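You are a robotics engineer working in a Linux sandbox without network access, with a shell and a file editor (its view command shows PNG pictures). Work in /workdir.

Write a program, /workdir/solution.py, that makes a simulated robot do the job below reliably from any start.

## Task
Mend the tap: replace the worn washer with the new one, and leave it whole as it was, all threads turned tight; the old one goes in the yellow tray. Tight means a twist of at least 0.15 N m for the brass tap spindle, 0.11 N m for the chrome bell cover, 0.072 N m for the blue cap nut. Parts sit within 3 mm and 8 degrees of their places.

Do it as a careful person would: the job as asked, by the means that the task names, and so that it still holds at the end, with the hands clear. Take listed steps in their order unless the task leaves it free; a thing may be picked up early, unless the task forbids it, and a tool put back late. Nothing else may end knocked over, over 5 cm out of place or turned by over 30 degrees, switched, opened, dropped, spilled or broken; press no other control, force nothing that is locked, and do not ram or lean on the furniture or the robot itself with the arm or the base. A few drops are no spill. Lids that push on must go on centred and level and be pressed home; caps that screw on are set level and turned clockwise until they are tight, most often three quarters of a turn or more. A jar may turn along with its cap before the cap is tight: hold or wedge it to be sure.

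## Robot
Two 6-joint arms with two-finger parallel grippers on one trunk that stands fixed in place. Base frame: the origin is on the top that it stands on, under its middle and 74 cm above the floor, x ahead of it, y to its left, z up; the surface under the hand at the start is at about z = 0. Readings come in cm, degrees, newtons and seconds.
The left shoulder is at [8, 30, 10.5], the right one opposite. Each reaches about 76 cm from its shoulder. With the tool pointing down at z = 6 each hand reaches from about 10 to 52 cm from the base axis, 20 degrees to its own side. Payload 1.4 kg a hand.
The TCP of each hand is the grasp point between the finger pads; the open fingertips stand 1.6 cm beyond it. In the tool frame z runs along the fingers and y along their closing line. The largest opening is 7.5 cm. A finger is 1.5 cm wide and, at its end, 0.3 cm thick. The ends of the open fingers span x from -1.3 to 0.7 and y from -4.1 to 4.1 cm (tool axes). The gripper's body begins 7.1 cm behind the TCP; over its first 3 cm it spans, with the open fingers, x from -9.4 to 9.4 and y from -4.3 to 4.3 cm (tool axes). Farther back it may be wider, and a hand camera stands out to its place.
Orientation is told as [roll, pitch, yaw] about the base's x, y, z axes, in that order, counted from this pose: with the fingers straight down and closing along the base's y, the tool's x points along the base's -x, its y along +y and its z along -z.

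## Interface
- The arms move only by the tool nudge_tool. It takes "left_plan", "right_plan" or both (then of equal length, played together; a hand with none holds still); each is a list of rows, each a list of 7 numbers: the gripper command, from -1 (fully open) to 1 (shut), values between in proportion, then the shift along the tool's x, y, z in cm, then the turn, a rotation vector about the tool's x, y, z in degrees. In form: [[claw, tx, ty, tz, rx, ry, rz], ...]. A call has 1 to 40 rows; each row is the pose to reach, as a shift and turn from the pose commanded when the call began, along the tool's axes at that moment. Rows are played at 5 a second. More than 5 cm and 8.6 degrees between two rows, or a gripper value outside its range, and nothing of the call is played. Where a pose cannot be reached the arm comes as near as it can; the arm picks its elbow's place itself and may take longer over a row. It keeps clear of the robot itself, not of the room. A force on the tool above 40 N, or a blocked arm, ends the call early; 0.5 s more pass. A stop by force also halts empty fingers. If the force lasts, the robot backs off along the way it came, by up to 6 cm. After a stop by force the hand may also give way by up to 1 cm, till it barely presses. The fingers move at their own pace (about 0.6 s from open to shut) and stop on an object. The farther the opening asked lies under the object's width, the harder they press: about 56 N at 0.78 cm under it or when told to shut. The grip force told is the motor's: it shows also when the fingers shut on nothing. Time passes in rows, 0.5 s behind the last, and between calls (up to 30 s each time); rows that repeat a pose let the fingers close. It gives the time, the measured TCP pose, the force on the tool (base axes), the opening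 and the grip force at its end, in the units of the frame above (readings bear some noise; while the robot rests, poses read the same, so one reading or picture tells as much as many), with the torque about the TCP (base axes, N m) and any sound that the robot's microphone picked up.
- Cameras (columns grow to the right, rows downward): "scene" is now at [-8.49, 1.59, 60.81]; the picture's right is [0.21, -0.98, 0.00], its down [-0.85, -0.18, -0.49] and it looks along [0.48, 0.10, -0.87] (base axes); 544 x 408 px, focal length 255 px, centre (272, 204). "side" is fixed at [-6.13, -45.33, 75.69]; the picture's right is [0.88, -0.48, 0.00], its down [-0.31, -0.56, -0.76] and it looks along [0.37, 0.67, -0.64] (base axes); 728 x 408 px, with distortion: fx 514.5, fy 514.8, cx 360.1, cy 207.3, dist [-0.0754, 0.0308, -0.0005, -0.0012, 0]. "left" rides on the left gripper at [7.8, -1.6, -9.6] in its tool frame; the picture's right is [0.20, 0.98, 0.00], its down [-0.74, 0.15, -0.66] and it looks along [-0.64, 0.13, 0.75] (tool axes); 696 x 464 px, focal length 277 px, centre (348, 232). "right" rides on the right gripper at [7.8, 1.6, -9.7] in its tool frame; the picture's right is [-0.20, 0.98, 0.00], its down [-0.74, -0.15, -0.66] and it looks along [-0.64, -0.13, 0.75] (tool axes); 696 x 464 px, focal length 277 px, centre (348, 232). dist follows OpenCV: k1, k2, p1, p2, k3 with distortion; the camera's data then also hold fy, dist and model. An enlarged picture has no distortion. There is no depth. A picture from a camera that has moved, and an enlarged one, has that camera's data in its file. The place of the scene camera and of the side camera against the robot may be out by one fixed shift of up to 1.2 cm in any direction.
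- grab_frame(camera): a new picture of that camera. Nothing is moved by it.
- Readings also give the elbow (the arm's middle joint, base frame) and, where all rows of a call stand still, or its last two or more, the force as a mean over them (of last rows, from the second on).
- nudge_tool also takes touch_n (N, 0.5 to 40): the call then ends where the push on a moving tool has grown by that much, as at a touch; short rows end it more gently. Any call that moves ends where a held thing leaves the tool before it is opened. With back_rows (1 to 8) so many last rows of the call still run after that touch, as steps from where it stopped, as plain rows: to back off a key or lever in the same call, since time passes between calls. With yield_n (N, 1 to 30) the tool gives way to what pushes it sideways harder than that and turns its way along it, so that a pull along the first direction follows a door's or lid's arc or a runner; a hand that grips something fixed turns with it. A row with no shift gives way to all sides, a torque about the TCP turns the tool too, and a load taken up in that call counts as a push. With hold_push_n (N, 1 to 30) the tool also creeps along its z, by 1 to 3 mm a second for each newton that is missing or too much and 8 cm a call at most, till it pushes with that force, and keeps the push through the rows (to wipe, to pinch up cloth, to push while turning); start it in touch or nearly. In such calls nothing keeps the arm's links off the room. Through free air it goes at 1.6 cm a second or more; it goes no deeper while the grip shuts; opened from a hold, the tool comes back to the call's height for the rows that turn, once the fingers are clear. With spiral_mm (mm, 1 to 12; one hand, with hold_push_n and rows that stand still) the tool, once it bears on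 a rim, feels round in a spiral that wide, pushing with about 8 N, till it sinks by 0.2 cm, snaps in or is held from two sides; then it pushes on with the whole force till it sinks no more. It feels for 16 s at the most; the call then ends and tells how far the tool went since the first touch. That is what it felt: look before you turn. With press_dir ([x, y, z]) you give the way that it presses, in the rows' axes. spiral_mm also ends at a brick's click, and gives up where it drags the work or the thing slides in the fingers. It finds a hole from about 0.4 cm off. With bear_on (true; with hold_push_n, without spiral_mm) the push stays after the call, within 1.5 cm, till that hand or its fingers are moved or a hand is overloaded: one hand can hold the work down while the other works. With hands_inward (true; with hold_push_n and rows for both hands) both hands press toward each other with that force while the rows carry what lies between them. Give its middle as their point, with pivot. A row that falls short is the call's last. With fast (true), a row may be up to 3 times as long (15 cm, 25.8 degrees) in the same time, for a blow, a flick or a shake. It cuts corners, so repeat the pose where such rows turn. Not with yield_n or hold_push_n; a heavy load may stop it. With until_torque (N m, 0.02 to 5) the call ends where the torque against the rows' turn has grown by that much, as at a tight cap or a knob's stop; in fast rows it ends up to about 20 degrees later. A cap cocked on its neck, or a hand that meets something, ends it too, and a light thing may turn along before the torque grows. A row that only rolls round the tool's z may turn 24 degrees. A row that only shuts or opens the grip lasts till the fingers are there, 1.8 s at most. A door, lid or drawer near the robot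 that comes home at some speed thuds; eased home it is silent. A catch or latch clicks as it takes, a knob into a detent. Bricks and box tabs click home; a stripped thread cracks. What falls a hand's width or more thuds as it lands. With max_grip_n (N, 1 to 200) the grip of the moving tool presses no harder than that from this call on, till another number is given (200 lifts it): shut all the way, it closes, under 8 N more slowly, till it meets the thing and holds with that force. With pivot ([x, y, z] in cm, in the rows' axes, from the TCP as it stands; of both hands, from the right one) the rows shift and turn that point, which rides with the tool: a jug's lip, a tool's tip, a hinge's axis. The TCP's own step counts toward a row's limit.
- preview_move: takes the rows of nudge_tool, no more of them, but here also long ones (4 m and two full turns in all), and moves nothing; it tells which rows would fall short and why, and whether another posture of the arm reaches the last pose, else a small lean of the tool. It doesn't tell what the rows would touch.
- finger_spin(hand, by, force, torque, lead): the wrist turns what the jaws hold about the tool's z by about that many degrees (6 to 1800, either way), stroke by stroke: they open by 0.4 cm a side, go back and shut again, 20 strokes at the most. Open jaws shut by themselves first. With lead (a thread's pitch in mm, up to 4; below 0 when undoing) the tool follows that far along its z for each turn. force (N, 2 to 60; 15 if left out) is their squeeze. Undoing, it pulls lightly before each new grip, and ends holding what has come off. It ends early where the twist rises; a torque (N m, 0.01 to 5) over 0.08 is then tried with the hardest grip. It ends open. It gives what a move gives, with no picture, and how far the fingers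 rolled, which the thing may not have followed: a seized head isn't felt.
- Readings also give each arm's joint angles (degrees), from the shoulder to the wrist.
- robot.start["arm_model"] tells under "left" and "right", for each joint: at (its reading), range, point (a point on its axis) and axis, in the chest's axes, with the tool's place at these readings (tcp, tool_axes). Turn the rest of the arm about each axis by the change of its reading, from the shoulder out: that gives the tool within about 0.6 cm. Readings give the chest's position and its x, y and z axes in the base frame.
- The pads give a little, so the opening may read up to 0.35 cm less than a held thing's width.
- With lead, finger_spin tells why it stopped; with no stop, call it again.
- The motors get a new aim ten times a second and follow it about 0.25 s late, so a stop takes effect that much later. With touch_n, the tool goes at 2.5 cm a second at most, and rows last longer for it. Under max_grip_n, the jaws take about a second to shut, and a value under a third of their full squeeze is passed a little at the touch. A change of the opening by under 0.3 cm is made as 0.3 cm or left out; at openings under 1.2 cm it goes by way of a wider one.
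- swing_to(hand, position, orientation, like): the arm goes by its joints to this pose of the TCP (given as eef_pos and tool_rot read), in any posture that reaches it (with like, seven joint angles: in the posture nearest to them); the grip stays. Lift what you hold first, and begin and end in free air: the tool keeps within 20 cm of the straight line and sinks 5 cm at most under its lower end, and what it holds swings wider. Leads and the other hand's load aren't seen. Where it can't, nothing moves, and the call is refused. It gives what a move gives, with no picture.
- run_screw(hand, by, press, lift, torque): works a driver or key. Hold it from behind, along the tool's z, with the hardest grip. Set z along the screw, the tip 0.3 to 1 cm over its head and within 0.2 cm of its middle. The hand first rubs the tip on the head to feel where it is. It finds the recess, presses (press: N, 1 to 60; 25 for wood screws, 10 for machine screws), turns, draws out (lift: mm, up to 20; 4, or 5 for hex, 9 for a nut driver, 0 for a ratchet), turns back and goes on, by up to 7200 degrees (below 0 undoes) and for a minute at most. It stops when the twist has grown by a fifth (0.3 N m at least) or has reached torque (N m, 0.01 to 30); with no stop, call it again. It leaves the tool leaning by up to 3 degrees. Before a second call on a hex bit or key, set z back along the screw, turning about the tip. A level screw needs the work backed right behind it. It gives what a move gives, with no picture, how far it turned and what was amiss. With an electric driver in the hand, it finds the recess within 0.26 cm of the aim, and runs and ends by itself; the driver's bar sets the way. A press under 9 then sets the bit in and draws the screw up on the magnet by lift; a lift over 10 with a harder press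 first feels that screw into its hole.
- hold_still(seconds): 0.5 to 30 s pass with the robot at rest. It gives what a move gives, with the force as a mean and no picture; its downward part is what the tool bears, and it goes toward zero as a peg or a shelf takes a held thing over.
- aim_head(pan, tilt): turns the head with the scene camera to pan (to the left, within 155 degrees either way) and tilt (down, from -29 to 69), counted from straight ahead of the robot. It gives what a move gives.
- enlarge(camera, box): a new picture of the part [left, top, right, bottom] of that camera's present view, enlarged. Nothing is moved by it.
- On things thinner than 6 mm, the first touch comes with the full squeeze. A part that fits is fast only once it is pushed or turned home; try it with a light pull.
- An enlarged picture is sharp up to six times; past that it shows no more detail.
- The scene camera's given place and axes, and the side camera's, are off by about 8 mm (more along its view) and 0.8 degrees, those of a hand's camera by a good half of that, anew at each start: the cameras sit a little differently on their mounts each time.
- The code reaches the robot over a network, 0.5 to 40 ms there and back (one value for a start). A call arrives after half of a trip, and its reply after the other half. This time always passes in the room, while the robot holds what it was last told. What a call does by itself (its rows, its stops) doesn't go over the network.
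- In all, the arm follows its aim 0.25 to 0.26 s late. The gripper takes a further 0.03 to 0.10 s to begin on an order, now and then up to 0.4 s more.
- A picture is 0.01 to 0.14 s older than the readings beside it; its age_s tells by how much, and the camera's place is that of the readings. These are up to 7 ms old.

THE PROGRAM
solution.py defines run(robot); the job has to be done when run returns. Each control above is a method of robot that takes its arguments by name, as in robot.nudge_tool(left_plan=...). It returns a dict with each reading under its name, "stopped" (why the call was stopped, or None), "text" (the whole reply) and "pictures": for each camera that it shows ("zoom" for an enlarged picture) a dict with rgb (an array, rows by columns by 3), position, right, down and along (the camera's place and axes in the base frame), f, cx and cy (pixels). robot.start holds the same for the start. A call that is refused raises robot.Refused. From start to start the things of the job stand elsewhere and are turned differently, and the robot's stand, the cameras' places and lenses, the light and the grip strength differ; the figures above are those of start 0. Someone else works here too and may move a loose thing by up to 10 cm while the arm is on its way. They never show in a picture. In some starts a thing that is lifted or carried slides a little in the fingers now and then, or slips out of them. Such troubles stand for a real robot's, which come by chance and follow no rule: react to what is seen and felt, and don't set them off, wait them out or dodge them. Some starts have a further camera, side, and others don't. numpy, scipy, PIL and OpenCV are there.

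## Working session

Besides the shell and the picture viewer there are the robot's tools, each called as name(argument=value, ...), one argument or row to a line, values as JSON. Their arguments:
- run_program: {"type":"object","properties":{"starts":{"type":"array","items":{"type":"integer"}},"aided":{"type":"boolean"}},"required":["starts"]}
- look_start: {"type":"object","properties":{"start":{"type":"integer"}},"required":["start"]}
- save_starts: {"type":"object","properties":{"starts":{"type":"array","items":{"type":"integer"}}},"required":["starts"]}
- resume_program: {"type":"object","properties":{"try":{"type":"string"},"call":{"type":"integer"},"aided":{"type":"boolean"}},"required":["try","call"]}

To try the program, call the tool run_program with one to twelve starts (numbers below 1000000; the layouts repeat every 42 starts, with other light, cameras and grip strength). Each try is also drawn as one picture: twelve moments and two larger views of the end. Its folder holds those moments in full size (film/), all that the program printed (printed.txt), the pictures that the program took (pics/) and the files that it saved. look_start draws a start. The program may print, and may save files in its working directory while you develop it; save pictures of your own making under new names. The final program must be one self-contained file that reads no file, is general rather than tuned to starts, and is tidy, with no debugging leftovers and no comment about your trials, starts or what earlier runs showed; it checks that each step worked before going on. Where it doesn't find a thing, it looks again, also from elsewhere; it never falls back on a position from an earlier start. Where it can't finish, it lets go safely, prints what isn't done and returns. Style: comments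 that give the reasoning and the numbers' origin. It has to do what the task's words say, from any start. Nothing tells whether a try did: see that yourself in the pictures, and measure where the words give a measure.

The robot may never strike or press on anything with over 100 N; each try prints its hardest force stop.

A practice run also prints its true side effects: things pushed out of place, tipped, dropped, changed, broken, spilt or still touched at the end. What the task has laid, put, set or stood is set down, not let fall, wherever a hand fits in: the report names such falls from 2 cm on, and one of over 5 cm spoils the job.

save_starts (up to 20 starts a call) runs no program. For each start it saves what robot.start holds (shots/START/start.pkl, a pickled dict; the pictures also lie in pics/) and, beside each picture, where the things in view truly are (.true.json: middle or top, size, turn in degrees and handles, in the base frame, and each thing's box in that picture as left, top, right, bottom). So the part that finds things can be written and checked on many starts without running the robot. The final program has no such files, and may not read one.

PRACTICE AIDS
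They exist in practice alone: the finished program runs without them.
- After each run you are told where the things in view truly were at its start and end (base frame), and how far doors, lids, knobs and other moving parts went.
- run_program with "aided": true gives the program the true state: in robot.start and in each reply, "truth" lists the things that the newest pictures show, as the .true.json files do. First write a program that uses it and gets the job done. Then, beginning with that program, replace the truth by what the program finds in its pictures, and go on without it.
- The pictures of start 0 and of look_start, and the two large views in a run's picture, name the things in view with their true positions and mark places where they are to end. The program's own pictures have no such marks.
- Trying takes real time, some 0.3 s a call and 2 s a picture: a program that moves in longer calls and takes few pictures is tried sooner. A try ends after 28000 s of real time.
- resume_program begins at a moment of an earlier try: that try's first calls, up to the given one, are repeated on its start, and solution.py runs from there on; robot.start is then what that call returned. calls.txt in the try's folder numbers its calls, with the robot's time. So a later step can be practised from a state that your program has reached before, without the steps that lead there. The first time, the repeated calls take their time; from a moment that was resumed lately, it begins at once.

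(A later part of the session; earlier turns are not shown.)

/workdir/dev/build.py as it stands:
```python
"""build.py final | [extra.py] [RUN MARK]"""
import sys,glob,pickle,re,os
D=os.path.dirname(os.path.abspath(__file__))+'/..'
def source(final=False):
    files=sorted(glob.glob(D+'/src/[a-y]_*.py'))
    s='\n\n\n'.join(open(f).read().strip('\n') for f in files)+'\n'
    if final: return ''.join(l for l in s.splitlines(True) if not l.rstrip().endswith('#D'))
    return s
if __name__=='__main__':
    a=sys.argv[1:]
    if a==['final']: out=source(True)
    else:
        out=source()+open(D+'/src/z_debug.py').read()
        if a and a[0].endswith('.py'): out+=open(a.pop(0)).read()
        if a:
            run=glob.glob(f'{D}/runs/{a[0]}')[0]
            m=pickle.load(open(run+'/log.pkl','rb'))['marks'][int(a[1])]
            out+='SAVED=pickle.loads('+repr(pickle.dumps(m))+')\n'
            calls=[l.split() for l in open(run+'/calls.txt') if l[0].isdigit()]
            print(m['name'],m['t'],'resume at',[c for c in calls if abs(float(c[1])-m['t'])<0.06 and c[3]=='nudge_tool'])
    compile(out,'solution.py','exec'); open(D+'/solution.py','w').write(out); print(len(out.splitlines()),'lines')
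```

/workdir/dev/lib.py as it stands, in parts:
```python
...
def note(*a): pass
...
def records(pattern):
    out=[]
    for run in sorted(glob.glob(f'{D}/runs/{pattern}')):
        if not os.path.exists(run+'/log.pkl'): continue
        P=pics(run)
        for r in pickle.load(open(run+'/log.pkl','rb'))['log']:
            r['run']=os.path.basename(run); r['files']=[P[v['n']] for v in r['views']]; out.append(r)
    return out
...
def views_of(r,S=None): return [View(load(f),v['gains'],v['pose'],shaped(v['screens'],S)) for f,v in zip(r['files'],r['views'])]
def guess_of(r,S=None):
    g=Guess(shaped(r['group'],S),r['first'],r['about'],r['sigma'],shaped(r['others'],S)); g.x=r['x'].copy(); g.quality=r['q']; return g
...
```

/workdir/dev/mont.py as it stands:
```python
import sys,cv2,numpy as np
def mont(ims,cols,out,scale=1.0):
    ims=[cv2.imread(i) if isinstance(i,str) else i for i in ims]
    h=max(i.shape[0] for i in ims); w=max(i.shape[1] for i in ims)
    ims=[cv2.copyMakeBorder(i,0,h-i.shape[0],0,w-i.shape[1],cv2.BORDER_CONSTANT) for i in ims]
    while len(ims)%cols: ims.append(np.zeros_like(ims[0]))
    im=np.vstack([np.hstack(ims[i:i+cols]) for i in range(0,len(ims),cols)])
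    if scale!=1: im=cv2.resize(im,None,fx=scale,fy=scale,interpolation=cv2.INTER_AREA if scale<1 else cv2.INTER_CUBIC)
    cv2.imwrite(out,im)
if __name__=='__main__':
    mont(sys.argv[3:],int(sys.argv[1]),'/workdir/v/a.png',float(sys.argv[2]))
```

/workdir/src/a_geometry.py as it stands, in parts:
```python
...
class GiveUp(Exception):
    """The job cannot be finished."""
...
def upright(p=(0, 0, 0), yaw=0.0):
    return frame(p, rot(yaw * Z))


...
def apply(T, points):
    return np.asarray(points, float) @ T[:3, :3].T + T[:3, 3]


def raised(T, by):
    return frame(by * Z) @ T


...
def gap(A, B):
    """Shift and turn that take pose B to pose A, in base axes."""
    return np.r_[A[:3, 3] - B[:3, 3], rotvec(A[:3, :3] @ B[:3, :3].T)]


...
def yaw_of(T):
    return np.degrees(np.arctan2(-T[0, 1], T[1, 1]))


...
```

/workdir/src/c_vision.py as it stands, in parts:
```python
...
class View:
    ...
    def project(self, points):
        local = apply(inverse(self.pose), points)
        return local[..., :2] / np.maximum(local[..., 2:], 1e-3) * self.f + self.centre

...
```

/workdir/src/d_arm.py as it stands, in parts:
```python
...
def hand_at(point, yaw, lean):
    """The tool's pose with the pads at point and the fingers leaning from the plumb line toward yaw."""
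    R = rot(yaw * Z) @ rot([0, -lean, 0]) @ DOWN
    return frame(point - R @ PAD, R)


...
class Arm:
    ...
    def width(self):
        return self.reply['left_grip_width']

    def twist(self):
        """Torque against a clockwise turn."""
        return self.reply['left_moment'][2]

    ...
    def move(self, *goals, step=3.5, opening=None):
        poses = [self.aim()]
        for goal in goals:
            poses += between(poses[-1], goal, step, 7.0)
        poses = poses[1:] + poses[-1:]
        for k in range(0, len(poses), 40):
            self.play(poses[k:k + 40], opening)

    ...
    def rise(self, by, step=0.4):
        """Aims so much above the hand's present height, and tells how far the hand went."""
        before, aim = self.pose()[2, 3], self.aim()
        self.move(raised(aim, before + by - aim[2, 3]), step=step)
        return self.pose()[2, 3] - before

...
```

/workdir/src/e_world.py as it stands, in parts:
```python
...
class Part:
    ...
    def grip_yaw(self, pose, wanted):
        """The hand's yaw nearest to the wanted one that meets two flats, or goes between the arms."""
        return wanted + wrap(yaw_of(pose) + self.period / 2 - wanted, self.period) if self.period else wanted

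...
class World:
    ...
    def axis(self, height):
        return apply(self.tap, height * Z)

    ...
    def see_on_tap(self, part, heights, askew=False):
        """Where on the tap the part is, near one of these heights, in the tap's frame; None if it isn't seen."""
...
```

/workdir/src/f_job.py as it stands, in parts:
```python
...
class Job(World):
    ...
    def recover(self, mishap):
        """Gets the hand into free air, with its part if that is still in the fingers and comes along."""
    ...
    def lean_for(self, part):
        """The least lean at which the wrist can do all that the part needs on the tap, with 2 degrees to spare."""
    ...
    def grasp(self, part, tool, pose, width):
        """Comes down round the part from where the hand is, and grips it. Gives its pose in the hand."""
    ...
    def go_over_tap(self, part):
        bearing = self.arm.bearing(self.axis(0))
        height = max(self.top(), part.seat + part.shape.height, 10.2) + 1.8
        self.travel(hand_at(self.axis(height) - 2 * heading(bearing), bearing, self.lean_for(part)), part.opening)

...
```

View /workdir/v/a.png

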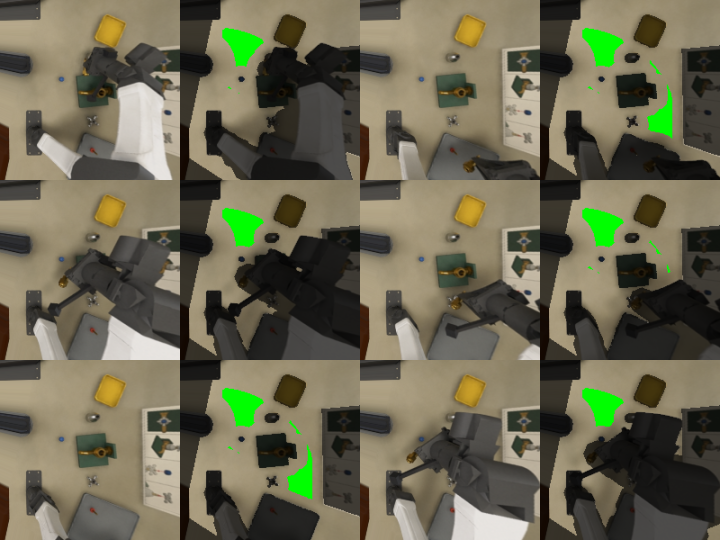

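```bash
cd /workdir; awk '$1>352 && $1<413' runs/030_start3/out.txt | cut -c1-150; cat > dev/s3.py <<'EOF'
from lib import *
ims=[]
for run,tag,t in [('030_start6','loose',184.6),('030_start6','loose',204.7),('030_start2','loose',257.4),('030_start3','on tap',305.9),('030_start3','on tap',404.4),('030_start3','on tap',451.8),('030_start3','held',466.3),('030_start3','loose',476.3),('030_start3','loose',489.7)]:
    r=[r for r in records(run) if r['tag']==tag and abs(r['t']-t)<0.3][0]
    ims.append(cv2.imread(r['files'][-1 if t!=489.7 else 0]+'.png'))
mont(ims,3,D+'/v/a.png',0.72)
EOF
python3 dev/s3.py
```

```text
 360.6 pull 0.01
 368.3 pull -0.0
 375.7 pull 0.02
 383.1 pull 0.01
 391.4 pull 0.5
 395.5 STOP stopped in row 7 (left hand): the held thing left the tool; the commanded pose is now the measured one
 397.7 MARK 6 mishap stopped in row 7 (left hand): the held thing left the tool; the commanded pose is now the measured one
 404.4 tap  q 0.65 [-0.11  0.02  0.06 -0.42  0.    0.08]
 404.4 on tap spindle q 0.7 [-0.   -0.01  0.01 -0.1  -0.24 -8.82]
 411.5 closed spindle 2.35
 411.5 STOP stopped in row 5 (left hand): the held thing left the tool; the commanded pose is now the measured one
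```

View /workdir/v/a.png

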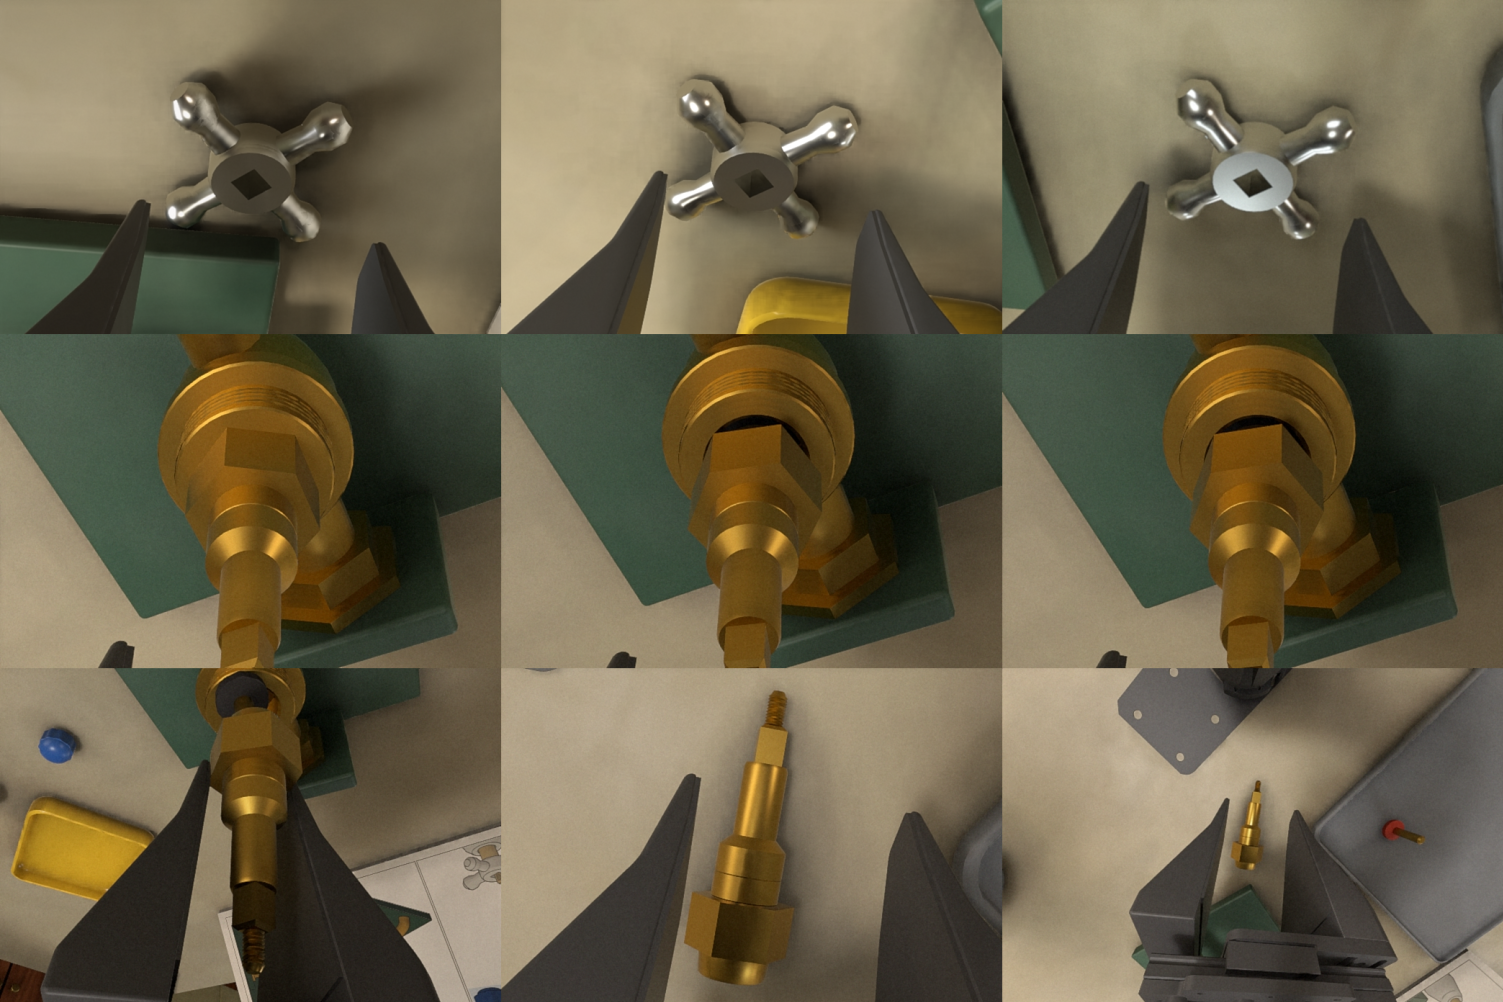

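```bash
cd /workdir; cat > dev/x3.py <<'EOF'

def plan(job, steps):
    def exp():
        self = job; arm = self.arm; part = self.spindle
        self.recover(None)
        self.go_over_tap(part)
        T = self.see_on_tap(part, [part.mouth]); part.on_tap = upright(T[2, 3] * Z, yaw_of(T))
        bearing, lean, pose = arm.bearing(self.axis(0)), self.lean_for(part), self.tap @ part.on_tap
        yaw = part.grip_yaw(pose, bearing)
        self.grasp(part, hand_at(apply(pose, part.grip * Z), yaw, lean), pose, part.width)
        def pull(tag):
            aim = arm.aim()
            note('EXP', tag, [round(float(arm.rise(0.7)), 2) for _ in range(2)], arm.width())
            arm.move(aim, step=0.3)
        def press():
            aim = arm.aim(); arm.move(raised(aim, -0.5), step=0.3); arm.move(aim)
        def turn(by):
            for k in range(int(abs(by) // 15)):
                st = self.turn(part, np.sign(by) * 15, 7, until_torque=0.25)
                note('EXP   turn', np.sign(by) * 15, st, arm.twist(), arm.width(), gap(arm.pose(), arm.aim()))
                if st: break
        pull('at once')
        press(); pull('pressed')
        press(); turn(30); pull('ccw30')
        press(); turn(-15); pull('cw15')
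        turn(30); pull('back30')
        press(); turn(-60); pull('cw60')
        turn(75); pull('back75')
        raise GiveUp('end')
    job.let_go = lambda: None
    return [('take off the spindle', exp, ())]
EOF
python3 dev/build.py dev/x3.py 030_start3 6
cat > dev/s3.py <<'EOF'
from lib import *
ims=[]
for run,tag,t in [('030_start6','loose',184.6),('030_start6','loose',204.7),('030_start6','held',172.7),('030_start6','held',192.6),('030_start2','loose',257.4),('030_start0','loose',201.2),('030_start0','loose',221.5),('030_start3','loose',208.8)]:
    r=[r for r in records(run) if r['tag']==tag and abs(r['t']-t)<0.3][0]
    v=views_of(r)[-1]; c=v.project(apply(guess_of(r).pose,0.6*Z))
    im=np.ascontiguousarray(np.asarray(v.picture['rgb'])[:,:,::-1]); ims.append(cv2.getRectSubPix(im,(200,200),(float(c[0]),float(c[1]))))
mont(ims,4,D+'/v/a.png',1.9)
EOF
python3 dev/s3.py
```

```text
mishap 397.7 resume at [['250', '397.7', 's', 'nudge_tool']]
1708 lines
```

View /workdir/v/a.png

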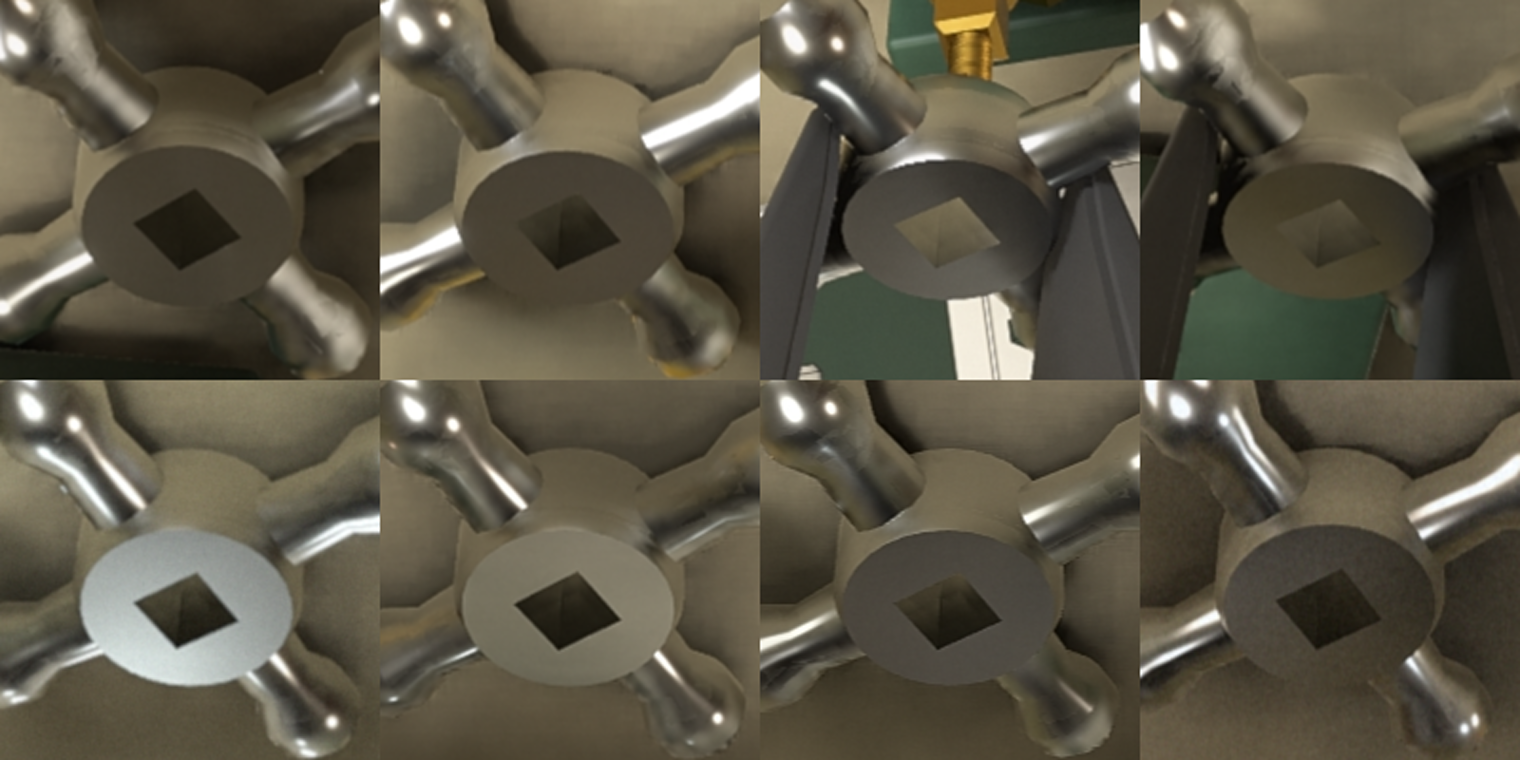

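```bash
cd /workdir; ls; wc -l src/*.py dev/*.py; cat dev/x3.py; cat dev/build.py
```

```text
dev
pics
runs
shots
solution.py
src
start0
v
   125 src/a_geometry.py
   153 src/b_shapes.py
   266 src/c_vision.py
   172 src/d_arm.py
   353 src/e_world.py
   508 src/f_job.py
    94 src/z_debug.py
    63 dev/arm0.py
    25 dev/b2.py
    28 dev/b3.py
    29 dev/b4.py
    17 dev/b5.py
    28 dev/base.py
    21 dev/build.py
    43 dev/bundle.py
    26 dev/c1.py
    36 dev/calib.py
    77 dev/dbg.py
    22 dev/e1.py
    23 dev/e2.py
    28 dev/e3.py
    55 dev/e4.py
    33 dev/e5.py
    61 dev/e6.py
    25 dev/e7.py
     8 dev/ed.py
    10 dev/k1.py
     7 dev/k2.py
    49 dev/lib.py
    14 dev/m1.py
    12 dev/m2.py
    23 dev/m3.py
    12 dev/mk.py
    61 dev/model0.py
    11 dev/mont.py
    23 dev/ov.py
    67 dev/p0.py
   235 dev/p1.py
   148 dev/p3.py
   337 dev/p4.py
    28 dev/r1.py
    30 dev/r2.py
    24 dev/r3.py
    32 dev/r4.py
    21 dev/r5.py
    22 dev/r6.py
    29 dev/r7.py
    37 dev/r8.py
    16 dev/reach.py
    10 dev/rect.py
     9 dev/s1.py
    35 dev/s2.py
     7 dev/s3.py
    31 dev/show.py
     8 dev/sum.py
    27 dev/t1.py
    14 dev/t2.py
    10 dev/t3.py
   224 dev/vis.py
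    13 dev/wb.py
    28 dev/x1.py
    33 dev/x2.py
    31 dev/x3.py
  4047 total

def plan(job, steps):
    def exp():
        self = job; arm = self.arm; part = self.spindle
        self.recover(None)
        self.go_over_tap(part)
        T = self.see_on_tap(part, [part.mouth]); part.on_tap = upright(T[2, 3] * Z, yaw_of(T))
        bearing, lean, pose = arm.bearing(self.axis(0)), self.lean_for(part), self.tap @ part.on_tap
        yaw = part.grip_yaw(pose, bearing)
        self.grasp(part, hand_at(apply(pose, part.grip * Z), yaw, lean), pose, part.width)
        def pull(tag):
            aim = arm.aim()
            note('EXP', tag, [round(float(arm.rise(0.7)), 2) for _ in range(2)], arm.width())
            arm.move(aim, step=0.3)
        def press():
            aim = arm.aim(); arm.move(raised(aim, -0.5), step=0.3); arm.move(aim)
        def turn(by):
            for k in range(int(abs(by) // 15)):
                st = self.turn(part, np.sign(by) * 15, 7, until_torque=0.25)
                note('EXP   turn', np.sign(by) * 15, st, arm.twist(), arm.width(), gap(arm.pose(), arm.aim()))
                if st: break
        pull('at once')
        press(); pull('pressed')
        press(); turn(30); pull('ccw30')
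        press(); turn(-15); pull('cw15')
        turn(30); pull('back30')
        press(); turn(-60); pull('cw60')
        turn(75); pull('back75')
        raise GiveUp('end')
    job.let_go = lambda: None
    return [('take off the spindle', exp, ())]
"""build.py final | [extra.py] [RUN MARK]"""
import sys,glob,pickle,re,os
D=os.path.dirname(os.path.abspath(__file__))+'/..'
def source(final=False):
    files=sorted(glob.glob(D+'/src/[a-y]_*.py'))
    s='\n\n\n'.join(open(f).read().strip('\n') for f in files)+'\n'
    if final: return ''.join(l for l in s.splitlines(True) if not l.rstrip().endswith('#D'))
    return s
if __name__=='__main__':
    a=sys.argv[1:]
    if a==['final']: out=source(True)
    else:
        out=source()+open(D+'/src/z_debug.py').read()
        if a and a[0].endswith('.py'): out+=open(a.pop(0)).read()
        if a:
            run=glob.glob(f'{D}/runs/{a[0]}')[0]
            m=pickle.load(open(run+'/log.pkl','rb'))['marks'][int(a[1])]
            out+='SAVED=pickle.loads('+repr(pickle.dumps(m))+')\n'
            calls=[l.split() for l in open(run+'/calls.txt') if l[0].isdigit()]
            print(m['name'],m['t'],'resume at',[c for c in calls if abs(float(c[1])-m['t'])<0.06 and c[3]=='nudge_tool'])
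    compile(out,'solution.py','exec'); open(D+'/solution.py','w').write(out); print(len(out.splitlines()),'lines')
```

```bash
cd /workdir; cat src/f_job.py
```

```text
# --------------------------------------------------------------------------------------------- job

SWING = 60  # strokes go from this far on one side of the arm's plane to as far on the other
# Offsets tried in turn where a part catches: along the hand camera's view, where it is least sure, and
# across it. A fit takes in about 0.1 either way.
PECKS = [(0, 0), (-0.13, 0), (0.13, 0), (-0.26, 0), (0.26, 0), (-0.1, 0.12), (-0.1, -0.12), (0.1, 0.12), (0.1, -0.12),
         (-0.4, 0), (0.4, 0)]


class Job(World):
    """The handling. Each step goes on from whatever is known, so it can be tried again after a mishap."""

    def steps(self):
        off = [self.cap, self.handle, self.bell, self.spindle]
        return ([('look the things over', self.prepare, ())]
                + [(f'take off the {p.name}', self.put_aside, (p,)) for p in off]
                + [('put the worn washer in the yellow tray', self.discard, (self.worn,))]
                + [(f'fit the {p.name}', self.fit, (p,)) for p in [self.new] + off[::-1]]
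                + [('take the hand away', self.withdraw, ())])

    def persist(self, step, arguments):
        mishap = None
        for _ in range(8):
            try:
                if mishap:
                    self.recover(mishap)
                return step(*arguments)
            except Mishap as error:
                mishap = error
                print(f'Trying again: {mishap}.')
                mark(self, 'mishap', error)  #D
        raise GiveUp(mishap)

    def recover(self, mishap):
        """Gets the hand into free air, with its part if that is still in the fingers and comes along."""
        arm = self.arm
        if self.held and not (self.grips() and arm.rise(1.0) > 0.5):
            self.held.lose(self.carried()[:3, 3])
            self.held = None
        if not self.held:
            arm.grip(max(arm.opening, min(arm.width() + 1.5, 7.5)))
        self.travel(raised(arm.aim(), max(17 - apply(arm.aim(), PAD)[2], 0)))
        arm.trim()
        if isinstance(mishap, TapMoved):
            self.find_tap()

    def prepare(self):
        if self.tap is None:
            self.find_tap()
            self.find_leaflet()
            # The right hand isn't needed, and may stand near the yellow tray: 14 cm to the right it is clear.
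            self.robot.nudge_tool(right_plan=[[-1, k, -3.5 * k, 0, 0, 0, 0] for k in (1, 2, 3, 4)])
        self.survey()
        self.align_scene()
        self.find_tray()
        self.find(self.new)
        check(self, self.new)  #D

    def withdraw(self):
        arm = self.arm
        self.travel(hand_at(arm.base + 26 * heading(20) + 19 * Z, 20, 10), 7.5)

    # Gripping and setting down.

    def grips(self):
        return abs(self.arm.width() - self.span) < min(0.5, self.span / 2)

    def slant(self):
        """The lean that the fingers have when the held part is upright."""
        return np.degrees(np.arctan2(-self.hold[0, 2], -self.hold[2, 2]))

    def carrying(self, place, yaw):
        """The hand's pose, with that yaw, that has the held part upright at place."""
        T = inverse(self.hold)
        return upright(place, yaw - yaw_of(T)) @ T

    def lean_for(self, part):
        """The least lean at which the wrist can do all that the part needs on the tap, with 2 degrees to spare."""
        bearing, low, high = self.arm.bearing(self.axis(0)), part.seat + part.grip, self.top(part) + 1.3 + part.grip
        needs = [(self.axis(z), bearing + turn) for z, turn in ((low + 1.3, -64), (low + 1.3, 64), (high, -46), (high, 46))]
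        if part is self.worn:
            needs.append((self.tray_spot() + (part.grip + 1) * Z, self.arm.bearing(self.tray_spot())))
        for lean in range(10, 38, 2):
            if self.arm.reaches(*(hand_at(point, yaw, lean) for point, yaw in needs)):
                break
        return lean + 2

    def grasp(self, part, tool, pose, width):
        """Comes down round the part from where the hand is, and grips it. Gives its pose in the hand."""
        arm, self.span = self.arm, width
        arm.move(arm.reachable(raised(tool, apply(arm.aim(), PAD)[2] - apply(tool, PAD)[2])), raised(tool, 0.8), step=2.5)
        arm.settle(tool, step=1.0)
        hold = inverse(arm.pose()) @ pose
        arm.grip(0.0, max_grip_n=25)
        note('closed', part.name, arm.width())  #D
        if not self.grips():
            raise Mishap(f'the fingers missed the {part.name}')
        # The fingers draw it to their middle, and its axis in line with the pads.
        axis = hold[:3, 2]
        nip = apply(hold, apply(inverse(hold), PAD) * Z)
        return frame(nip * [1, 0, 1], rot(np.degrees(np.cross(axis, axis * [1, 0, 1])))) @ frame(-nip) @ hold

    def fetch(self, part):
        """Gets the part into the hand, upright and held as the tap needs it, from wherever it is."""
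        if self.held:  # after a mishap: the part may have shifted, so it is gripped afresh
            self.put_down()
        for _ in range(4):
            if part.on_tap is None and part.pose is None:
                self.seek(part)
            if part.on_tap is None:
                self.pick_up(part)
            else:
                self.take_off(part)
            if not self.grips():
                raise Mishap(f'the {part.name} has slipped')
            if abs(self.slant()) < 50:
                self.see_held()
                check(self, part)  #D
                if self.holds_well():
                    return
            self.put_down()
        raise Mishap(f'the {part.name} does not sit well in the fingers')

    def holds_well(self):
        part = self.held
        off = apply(inverse(self.hold), PAD) - part.grip * Z
        note('hold', off, self.slant(), self.lean_for(part))  #D
        return np.linalg.norm(off) < 0.7 and -4 < self.slant() - self.lean_for(part) < 14

    def seek(self, part):
        """Finds a lost part. If it was lost at the tap, it may be on there: in place, or loose and askew."""
        if part.near is not None and np.linalg.norm((part.near - self.axis(0))[:2]) < 4:
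            self.go_over_tap(part)
            T = self.see_on_tap(part, [part.seat, *part.ledges] + [part.mouth] * bool(part.pitch), askew=True)
            if T is not None and tilt_of(T) < 4 and T[2, 3] < max(part.seat, part.mouth) + 0.3:
                part.on_tap = upright(T[2, 3] * Z, yaw_of(T))
            elif T is not None:
                part.pose = self.tap @ T
        if part.on_tap is None and part.pose is None:
            self.find(part)

    def go_over_tap(self, part):
        bearing = self.arm.bearing(self.axis(0))
        height = max(self.top(), part.seat + part.shape.height, 10.2) + 1.8
        self.travel(hand_at(self.axis(height) - 2 * heading(bearing), bearing, self.lean_for(part)), part.opening)

    def take_off(self, part):
        arm = self.arm
        self.go_over_tap(part)
        T = self.see_on_tap(part, [part.on_tap[2, 3]])
        if T is None:
            part.lose(self.axis(0))
            raise Mishap(f'the {part.name} is not seen on the tap')
        part.on_tap = upright(T[2, 3] * Z, yaw_of(T))
        bearing, lean, pose = arm.bearing(self.axis(0)), self.lean_for(part), self.tap @ part.on_tap
        yaw = part.grip_yaw(pose, bearing - SWING + part.period / 2 if part.pitch else bearing)
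        hold = self.grasp(part, hand_at(apply(pose, part.grip * Z), yaw, lean), pose, part.width)
        if part.pitch:
            hold = self.unscrew(part, lean)
        part.on_tap, self.held, self.hold = None, part, hold
        arm.rise(self.top() + 0.8 - self.foot(), 1.5)
        arm.move(turned(arm.aim(), self.axis(0), wrap(bearing - yaw_of(arm.aim()))))

    def approach(self, part, lean):
        """The hand's pose for gripping a loose part, from the side that leaves the most room, and the width there."""
        arm, pose = self.arm, part.pose
        height, width = part.waist if lies(pose) and part.waist else (part.grip, part.width)
        centre = apply(pose, height * Z)
        if lies(pose):
            ways = [(slope_of(pose) + turn, lean) for lean in (10, -10, 25, -25) for turn in (0, 180)]
        else:
            ways = [(part.grip_yaw(pose, arm.bearing(centre) + turn), lean) for turn in (0, 30, -30, 60, -60, 90, -90)]
        tools = [hand_at(centre, *way) for way in ways if abs(wrap(way[0] - arm.bearing(centre))) < 112]
        tools = [T for T in tools if arm.reaches(T, raised(T, 3))] or [arm.reachable(T) for T in tools]
        return max(tools, key=lambda T: min(self.clearance(T, part.opening, part), 1.5)), width

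    def pick_up(self, part):
        """Looks from just above the part, again if it was far off, and takes it."""
        arm, lean = self.arm, self.lean_for(part)
        tool, width = self.approach(part, lean)
        for _ in range(3):
            above = apply(part.pose, part.shape.cloud)[:, 2].max() + 2.5 - apply(tool, PAD)[2]
            self.travel(frame(above * Z - heading(yaw_of(tool))) @ tool, part.opening)
            off, yaw = self.see_loose(part), yaw_of(tool)
            tool, width = self.approach(part, lean)
            if off < 1.2 and abs(wrap(yaw_of(tool) - yaw)) < 20:
                break
        part.placed = False
        self.hold = self.grasp(part, tool, part.pose, width)
        self.held, part.pose = part, None
        arm.rise(3, 1.5)

    def land(self, tool):
        """Lowers the hand to that pose, and on till the ground bears the part; then takes the push off.

        The joints' friction holds the hand up to 0.6 cm above its aim; 0.9 cm is the ground, pressed with some 5 N.
        """
        arm = self.arm
        arm.move(raised(tool, 0.8), step=2.0)
        arm.trim()
        for _ in range(8):
            arm.move(raised(arm.aim(), -0.55), step=0.3)
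            if gap(arm.pose(), arm.aim())[2] > 0.9:
                note('landed', gap(arm.pose(), tool), gap(arm.pose(), arm.aim()))  #D
                if gap(arm.pose(), tool)[2] < 1.3:
                    return arm.move(raised(arm.pose(), -0.1))
                break
        raise Mishap(f'the {self.held.name} does not come to rest on the ground')

    def release(self, pose):
        """Leaves the held part at that pose, and draws the fingers off it."""
        arm, part = self.arm, self.held
        arm.grip(part.opening)
        self.held, part.pose = None, pose
        arm.rise(pose[2, 3] + part.shape.height + 2.0 - apply(arm.pose(), PAD)[2], 2.0)

    def set_down(self, place):
        part, yaw = self.held, self.arm.bearing(place)
        self.travel(self.carrying(place + 1.5 * Z, yaw))
        self.see_held()
        self.land(self.carrying(place, yaw))
        self.release(righted(self.carried()))
        self.see_loose(part)
        part.placed = True
        check(self, part)  #D

    def unused_spots(self):
        """Free places, but for those where a part was set before, or could not be."""
        return (place for place in self.free_spots() if all(np.linalg.norm(used - place) > 4 for used in self.used_spots))

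    def park(self):
        """Stands the held part on the table, where the hand has room now and when it comes back for it."""
        arm, part = self.arm, self.held
        for place in self.unused_spots():
            tool = self.carrying(place, arm.bearing(place))
            apart = all(np.linalg.norm(p.pose[:3, 3] - place) > 8 for p in self.parts if p.pose is not None)
            if apart and self.clearance(tool, 7.5, part) > 1.9 and arm.reaches(tool, raised(tool, 3)):
                self.used_spots.append(place)
                self.set_down(place)
                return self.used_spots.pop()
        raise GiveUp(f'there is no room for the {part.name}')

    def stand_up(self):
        """Rights a part that is held on its side.

        Near the table the hand's body lets the fingers lean by 40 degrees, and by 6 more for each cm of height.
        So the part is laid down, gripped with the fingers leaning toward its foot, and swung over to the other side.
        """
        arm, part = self.arm, self.held
        waist, side = apply(inverse(self.hold), PAD)[2], -np.sign(self.slant())
        tilt = min(part.tilts, key=lambda t: abs(t - tilt_of(self.carried())))
        low = waist * np.cos(np.radians(tilt)) - apply(frame(R=rot([0, tilt, 0])), part.shape.cloud)[:, 2].min()
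        stages = [(low, side * tilt + self.slant()), (low, side * 40), (waist, -side * min(tilt - 40, 36 + 5 * waist))]
        for place in self.unused_spots():
            for turn in (90, -90):
                tools = [hand_at(place + height * Z, arm.bearing(place) + turn, lean) for height, lean in stages]
                if all(self.clearance(T, part.opening, part) > 1.0 and arm.reaches(T, raised(T, 7)) for T in tools):
                    self.used_spots.append(place)
                    self.swing_over(*tools)
                    return self.used_spots.pop()
        raise GiveUp(f'there is no room to stand the {part.name} up')

    def swing_over(self, laid, leaning, stood):
        arm, part = self.arm, self.held
        self.travel(raised(laid, 1.5))
        self.land(laid)
        pose, pad = self.carried(), apply(arm.pose(), PAD)
        arm.grip(self.span + 0.7)  # the fingers stay round it, so that it can't roll away
        arm.move(*[frame(pad + 0.15 * Z - T[:3, :3] @ PAD, T[:3, :3]) for T in between(laid, leaning, 9, 7)])
        self.hold = inverse(arm.pose()) @ pose
        arm.grip(0.0)
        if not self.grips():
            raise Mishap(f'the {part.name} has rolled away')
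        arm.move(raised(arm.aim(), 7), raised(stood, 3))
        self.land(stood)
        note('stood', tilt_of(self.carried()))  #D
        self.release(righted(self.carried()))

    def put_down(self):
        if abs(self.slant()) < 50 or not self.held.tilts:
            self.park()
        else:
            self.stand_up()

    def put_aside(self, part):
        if self.held:
            self.put_down()
        if not part.placed:
            self.fetch(part)
            self.park()

    def tray_spot(self):
        """1.5 cm to the arm's side of the yellow tray's middle, on its floor."""
        return self.tray[:3, 3] + 0.4 * Z - 1.5 * heading(self.arm.bearing(self.tray[:3, 3]))

    def discard(self, part):
        """Sets the part down in the yellow tray; one that has fallen in there is set down anew."""
        self.fetch(part)
        bearing = self.arm.bearing(self.tray_spot())
        self.travel(self.carrying(self.tray_spot() + 7 * Z - 4 * heading(bearing), bearing))
        found = find_oblongs(self.look(), 'yellow', TRAY, self.tray[:3, 3], 16)
        note('tray', [(s, T[:3, 3] - self.tray[:3, 3]) for s, T in found])  #D
        if not found or found[0][0] < 0.4:
            self.find_tray()
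            raise Mishap('the yellow tray is not where it was')
        self.tray = found[0][1]
        self.set_down(self.tray_spot())
        if np.any(np.abs(apply(inverse(self.tray), part.pose[:3, 3])[:2]) > np.divide(TRAY, 2) - 1):
            raise Mishap(f'the {part.name} is not in the yellow tray')

    # Threads. The gripped part counts as on the tap, and its pose there follows the strokes.

    def swing(self):
        return wrap(yaw_of(self.arm.aim()) - self.arm.bearing(self.axis(0)))

    def arc(self, start, by, rise, step):
        n = max(1, int(np.ceil(abs(by) / step - 0.2)))
        return [raised(turned(start, self.axis(0), by * k / n), rise * k / n) for k in range(1, n + 1)]

    def turn(self, part, by, step, **options):
        """Turns the gripped part along its thread; above 0 undoes. Tells whether the torque stopped it."""
        arm, before = self.arm, self.swing()
        rows = self.arc(arm.aim(), by, part.pitch * by / 360, step)
        stopped = arm.play(rows + rows[-1:], 0.0, fast=step > 8, **options)
        by = self.swing() - before
        part.on_tap = upright(part.pitch * by / 360 * Z, by) @ part.on_tap
        if not self.grips():
            raise Mishap(f'the fingers came off the {part.name}')
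        return stopped

    def regrip(self, part, way, lean):
        """Lets go, and grips again as many of the hexagon's flats farther that way as the wrist allows."""
        arm = self.arm
        start = hand_at(self.axis(part.on_tap[2, 3] + part.grip), yaw_of(arm.aim()), lean)
        rows = [arm.aim()] * 2 + self.arc(start, way * 60 * ((SWING + 3 - way * self.swing()) // 60), 0, 20)
        arm.play(rows + rows[-1:] * 3, [part.opening - 0.4] * (len(rows) + 1) + [0.0] * 2, fast=True)

    def follows_pull(self):
        """A free part follows a light pull; one on its thread gives 0.1 cm at most."""
        arm, aim = self.arm, self.arm.aim()
        went = arm.rise(0.7)
        if 0.2 < went < 0.5:
            went += arm.rise(0.7)
        note('pull', went)  #D
        if went < 0.5:
            arm.move(aim)
        return went >= 0.5

    def unscrew(self, part, lean):
        """Strokes till the part comes away; gives its pose in the hand."""
        arm = self.arm
        while part.on_tap[2, 3] < part.mouth + 0.4:
            self.turn(part, SWING - self.swing(), 20)
            hold = inverse(arm.pose()) @ self.tap @ part.on_tap
            # It is pulled before the fingers let go, from a turn before the thread's end or the view's 0.15.
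            if part.on_tap[2, 3] > part.mouth - part.pitch - 0.05 and self.follows_pull():
                note('off', part.name, part.on_tap[2, 3])  #D
                return hold
            self.regrip(part, -1, lean)
        raise Mishap(f'the {part.name} does not come off')

    def start_thread(self, part):
        """Presses the part on its thread with some 3 N and turns clockwise, till it holds against a pull."""
        arm = self.arm
        for k, aside in enumerate(PECKS):
            if k or not part.ledges:
                self.align(part.mouth + 0.55, aside)
            arm.move(raised(arm.aim(), part.mouth - 0.45 - self.foot()), step=0.3)
            low = self.foot()  #D
            rows = self.arc(arm.aim(), -SWING - self.swing(), 0, 8)
            arm.play(rows + rows[-1:], until_torque=0.4)
            pose = inverse(self.tap) @ self.carried()
            note('TRY', 'thread', part.name, aside, low, self.foot())  #D
            if not self.follows_pull():
                self.held, part.on_tap = None, upright((part.mouth - part.pitch / 4) * Z, yaw_of(pose))
                return
        raise Mishap(f'the {part.name} does not take its thread')

    def screw_down(self, part):
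        """Fast strokes, slow ones for the last turn or so, and short steps once the torque grows."""
        arm, lean, idle = self.arm, self.lean_for(part), []
        while part.on_tap[2, 3] > part.seat - 0.3:
            self.regrip(part, 1, lean)
            far = part.on_tap[2, 3] > part.seat + 1.1 * part.pitch
            stopped = self.turn(part, -SWING - self.swing(), 20 if far else 7, until_torque=0.5 if far else part.tight + 0.08)
            note('stroke', part.name, part.on_tap[2, 3], stopped, arm.twist(), arm.width(), gap(arm.pose(), arm.aim()))  #D
            if not stopped:
                idle.append(arm.twist())
            elif self.tighten(part, lean, np.median(idle or [0.1])):
                return
        raise Mishap(f'the {part.name} does not get tight')

    def tighten(self, part, lean, idle):
        """The arm twists back after a stop, so the end is made in steps of 4 degrees (0.04 N m), let go under load.

        The reading has a noise of 0.04 N m, on top of the joints' friction: hence 60 % more than is asked, twice.
        """
        arm, goal = self.arm, idle + 1.6 * part.tight + 0.04
        arm.grip(0.0, max_grip_n=45)  # with 25 N the fingers would ride over the hexagon's corners
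        for _ in range(16):
            if self.swing() < -SWING:
                self.regrip(part, 1, lean)
            self.turn(part, -4, 4)
            note('snug', part.name, self.swing(), arm.twist(), goal, arm.width())  #D
            if arm.twist() > goal:
                arm.grip(0.0)
                if arm.twist() > goal - 0.03:
                    return True
        return False

    # Putting parts on.

    def align(self, height, aside):
        """Brings the held part's underside onto the tap's axis at that height, by sight."""
        arm, part = self.arm, self.held
        bearing = arm.bearing(self.axis(0))

        def goal():
            # The handle has to meet the square. The spindle's thread has whole turns: set on square to the
            # tap, it leaves the handle standing as it did. The others get 100 degrees to start their thread.
            yaw = bearing + {self.spindle: SWING - 45, self.bell: SWING - 20, self.cap: SWING - 20}.get(part, 0)
            if part.period:
                wanted = yaw_of(self.tap) + (self.square if part is self.handle else 0)
                yaw += wrap(wanted - yaw_of(self.carrying(0 * Z, yaw) @ self.hold), 90)
            return self.carrying(self.axis(height) + rot(yaw * Z) @ [*aside, 0], yaw)
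        for _ in range(2):
            arm.settle(goal())
            self.see_held(self.see_tap(height + 0.5))
            miss = (goal() @ self.hold - self.carried())[:2, 3]
            note('align', part.name, height, miss)  #D
            if np.linalg.norm(miss) < 0.05:
                return
        arm.settle(goal())

    def feel_past(self, ledge, aligned):
        """Lowers the held part past a ledge with some 4 N. Where it catches, scrubs, then tries a little aside."""
        arm, part = self.arm, self.held
        for aside in PECKS:
            if not aligned:
                self.align(ledge + 0.35, aside)
            arm.move(raised(arm.aim(), ledge - 0.55 - self.foot()), step=0.3)
            note('TRY', part.name, ledge, aside, self.foot())  #D
            if self.foot() > ledge - 0.25:
                # The arm's give and the friction swallow about 0.25 cm of these strokes.
                aim, t = arm.aim(), np.radians(np.linspace(0, 360, 31))
                steps = np.c_[0.45 * np.sin(3 * t), 0.25 * np.sin(t), 0 * t] @ rot(yaw_of(aim) * Z).T
                arm.play([frame(step) @ aim for step in steps])
                note('TRY scrubbed', self.foot())  #D
            if self.foot() < ledge - 0.25:
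                return
            aligned = False
            arm.rise(0.4)
        raise Mishap(f'the {part.name} does not go on')

    def fit(self, part):
        arm = self.arm
        self.fetch(part)
        bearing, above = arm.bearing(self.axis(0)), self.top() + 1.2
        self.travel(self.carrying(self.axis(above), bearing))
        views = self.see_tap(above - 0.5)
        self.see_held(views)
        if part is self.handle:
            self.see_square(views[0])
        arm.move(arm.reachable(self.carrying(self.axis(above), bearing)))
        for k, ledge in enumerate(part.ledges):
            self.feel_past(ledge, k > 0)
        if part.pitch:
            self.start_thread(part)
            self.screw_down(part)
        else:
            arm.move(raised(arm.aim(), part.seat - 0.4 - self.foot()), step=0.3)
            note('seated', self.foot())  #D
            if self.foot() > part.seat + 0.5:
                raise Mishap(f'the {part.name} does not reach its seat')
            self.held, part.on_tap = None, upright(part.seat * Z, yaw_of(inverse(self.tap) @ self.carried()))
        arm.grip(part.opening)
        self.go_over_tap(part)
        T = self.see_on_tap(part, [part.seat])
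        if T is None or abs(T[2, 3] - part.seat) > 0.25:
            raise Mishap(f'the {part.name} is not on its seat')
        part.on_tap = upright(part.seat * Z, yaw_of(T))
        check(self, part)  #D

    def let_go(self):
        """After a failure: stands down what the hand holds, and takes the hand away."""
        try:
            self.recover(None)
            if self.held:
                self.put_down()
            self.withdraw()
        except (Mishap, GiveUp) as error:
            print(f'The hand could not be taken clear: {error}.')


def run(robot):
    job = Job(robot)
    steps = job.steps()
    job, steps = debug_start(job, steps)  #D
    for k, (name, step, arguments) in enumerate(steps):
        try:
            mark(job, name)  #D
            job.persist(step, arguments)
        except GiveUp as reason:
            print(f'Giving up: {reason}. Not done: {"; ".join(name for name, _, _ in steps[k:])}.')
            note('GAVE UP', reason)  #D
            return job.let_go()
    print('The tap is mended.')
    note('DONE')  #D
```

resume_program(
  try="runs/030_start3",
  call=250,
  aided=true,
)

```text
start 3: the program ran to its end; ended at 398 s after 0 calls; force stops 0; side effects: canilla spindle is still touched; picture: runs/031_start3/film.png
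truly, at the start (base frame, cm): tap in its holder middle [24.5, 9.0, 3.6], turned -104.0 degrees; new washer middle [25.8, 30.6, 2.2], turned -87.0 degrees; chrome cross handle middle [24.6, 8.9, 12.7], turned -104.0 degrees; brass tap spindle middle [24.6, 8.9, 10.2], turned -104.0 degrees; chrome bell cover middle [24.6, 8.9, 8.6], turned -104.0 degrees; blue cap nut middle [24.6, 8.9, 14.2], turned -104.0 degrees; canilla scrap top [31.7, -14.4, 0.4], turned -68.0 degrees; grey parts tray middle [32.5, 36.0, 0.9], turned -87.0 degrees; yellow tray middle [31.7, -14.4, 0.9], turned -68.0 degrees; tap leaflet middle [57.6, 8.9, 13.3], turned -90.0 degrees
truly, at the end (base frame, cm): tap in its holder middle [24.5, 8.9, 3.6], turned -104.0 degrees; new washer middle [25.8, 30.6, 2.2], turned -87.0 degrees; chrome cross handle middle [12.2, -14.9, 0.6], turned 142.0 degrees; brass tap spindle middle [24.6, 8.9, 10.8], turned -31.0 degrees; chrome bell cover middle [21.2, -14.1, 2.4], turned -73.0 degrees; blue cap nut middle [23.2, -5.1, 0.9], turned -69.0 degrees; canilla scrap top [31.7, -14.4, 0.4], turned -68.0 degrees; yellow tray middle [31.7, -14.4, 0.9], turned -68.0 degrees; grey parts tray middle [32.5, 36.0, 0.9], turned -87.0 degrees; tap leaflet middle [57.6, 8.9, 13.3], turned -90.0 degrees
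Traceback (most recent call last):
  File "solution.py", line 1673, in run
    try: _run(Counted(robot))
         ~~~~^^^^^^^^^^^^^^^^
  File "solution.py", line 1575, in run
    mark(job, name)  #D
    ~~~~^^^^^^^^^^^
  File "solution.py", line 1642, in mark
    b = io.BytesIO(); Pack(b).dump((job, error))
                      ~~~~~~~~~~~~^^^^^^^^^^^^^^
AttributeError: Can't get local object 'plan.<locals>.<lambda>'
```

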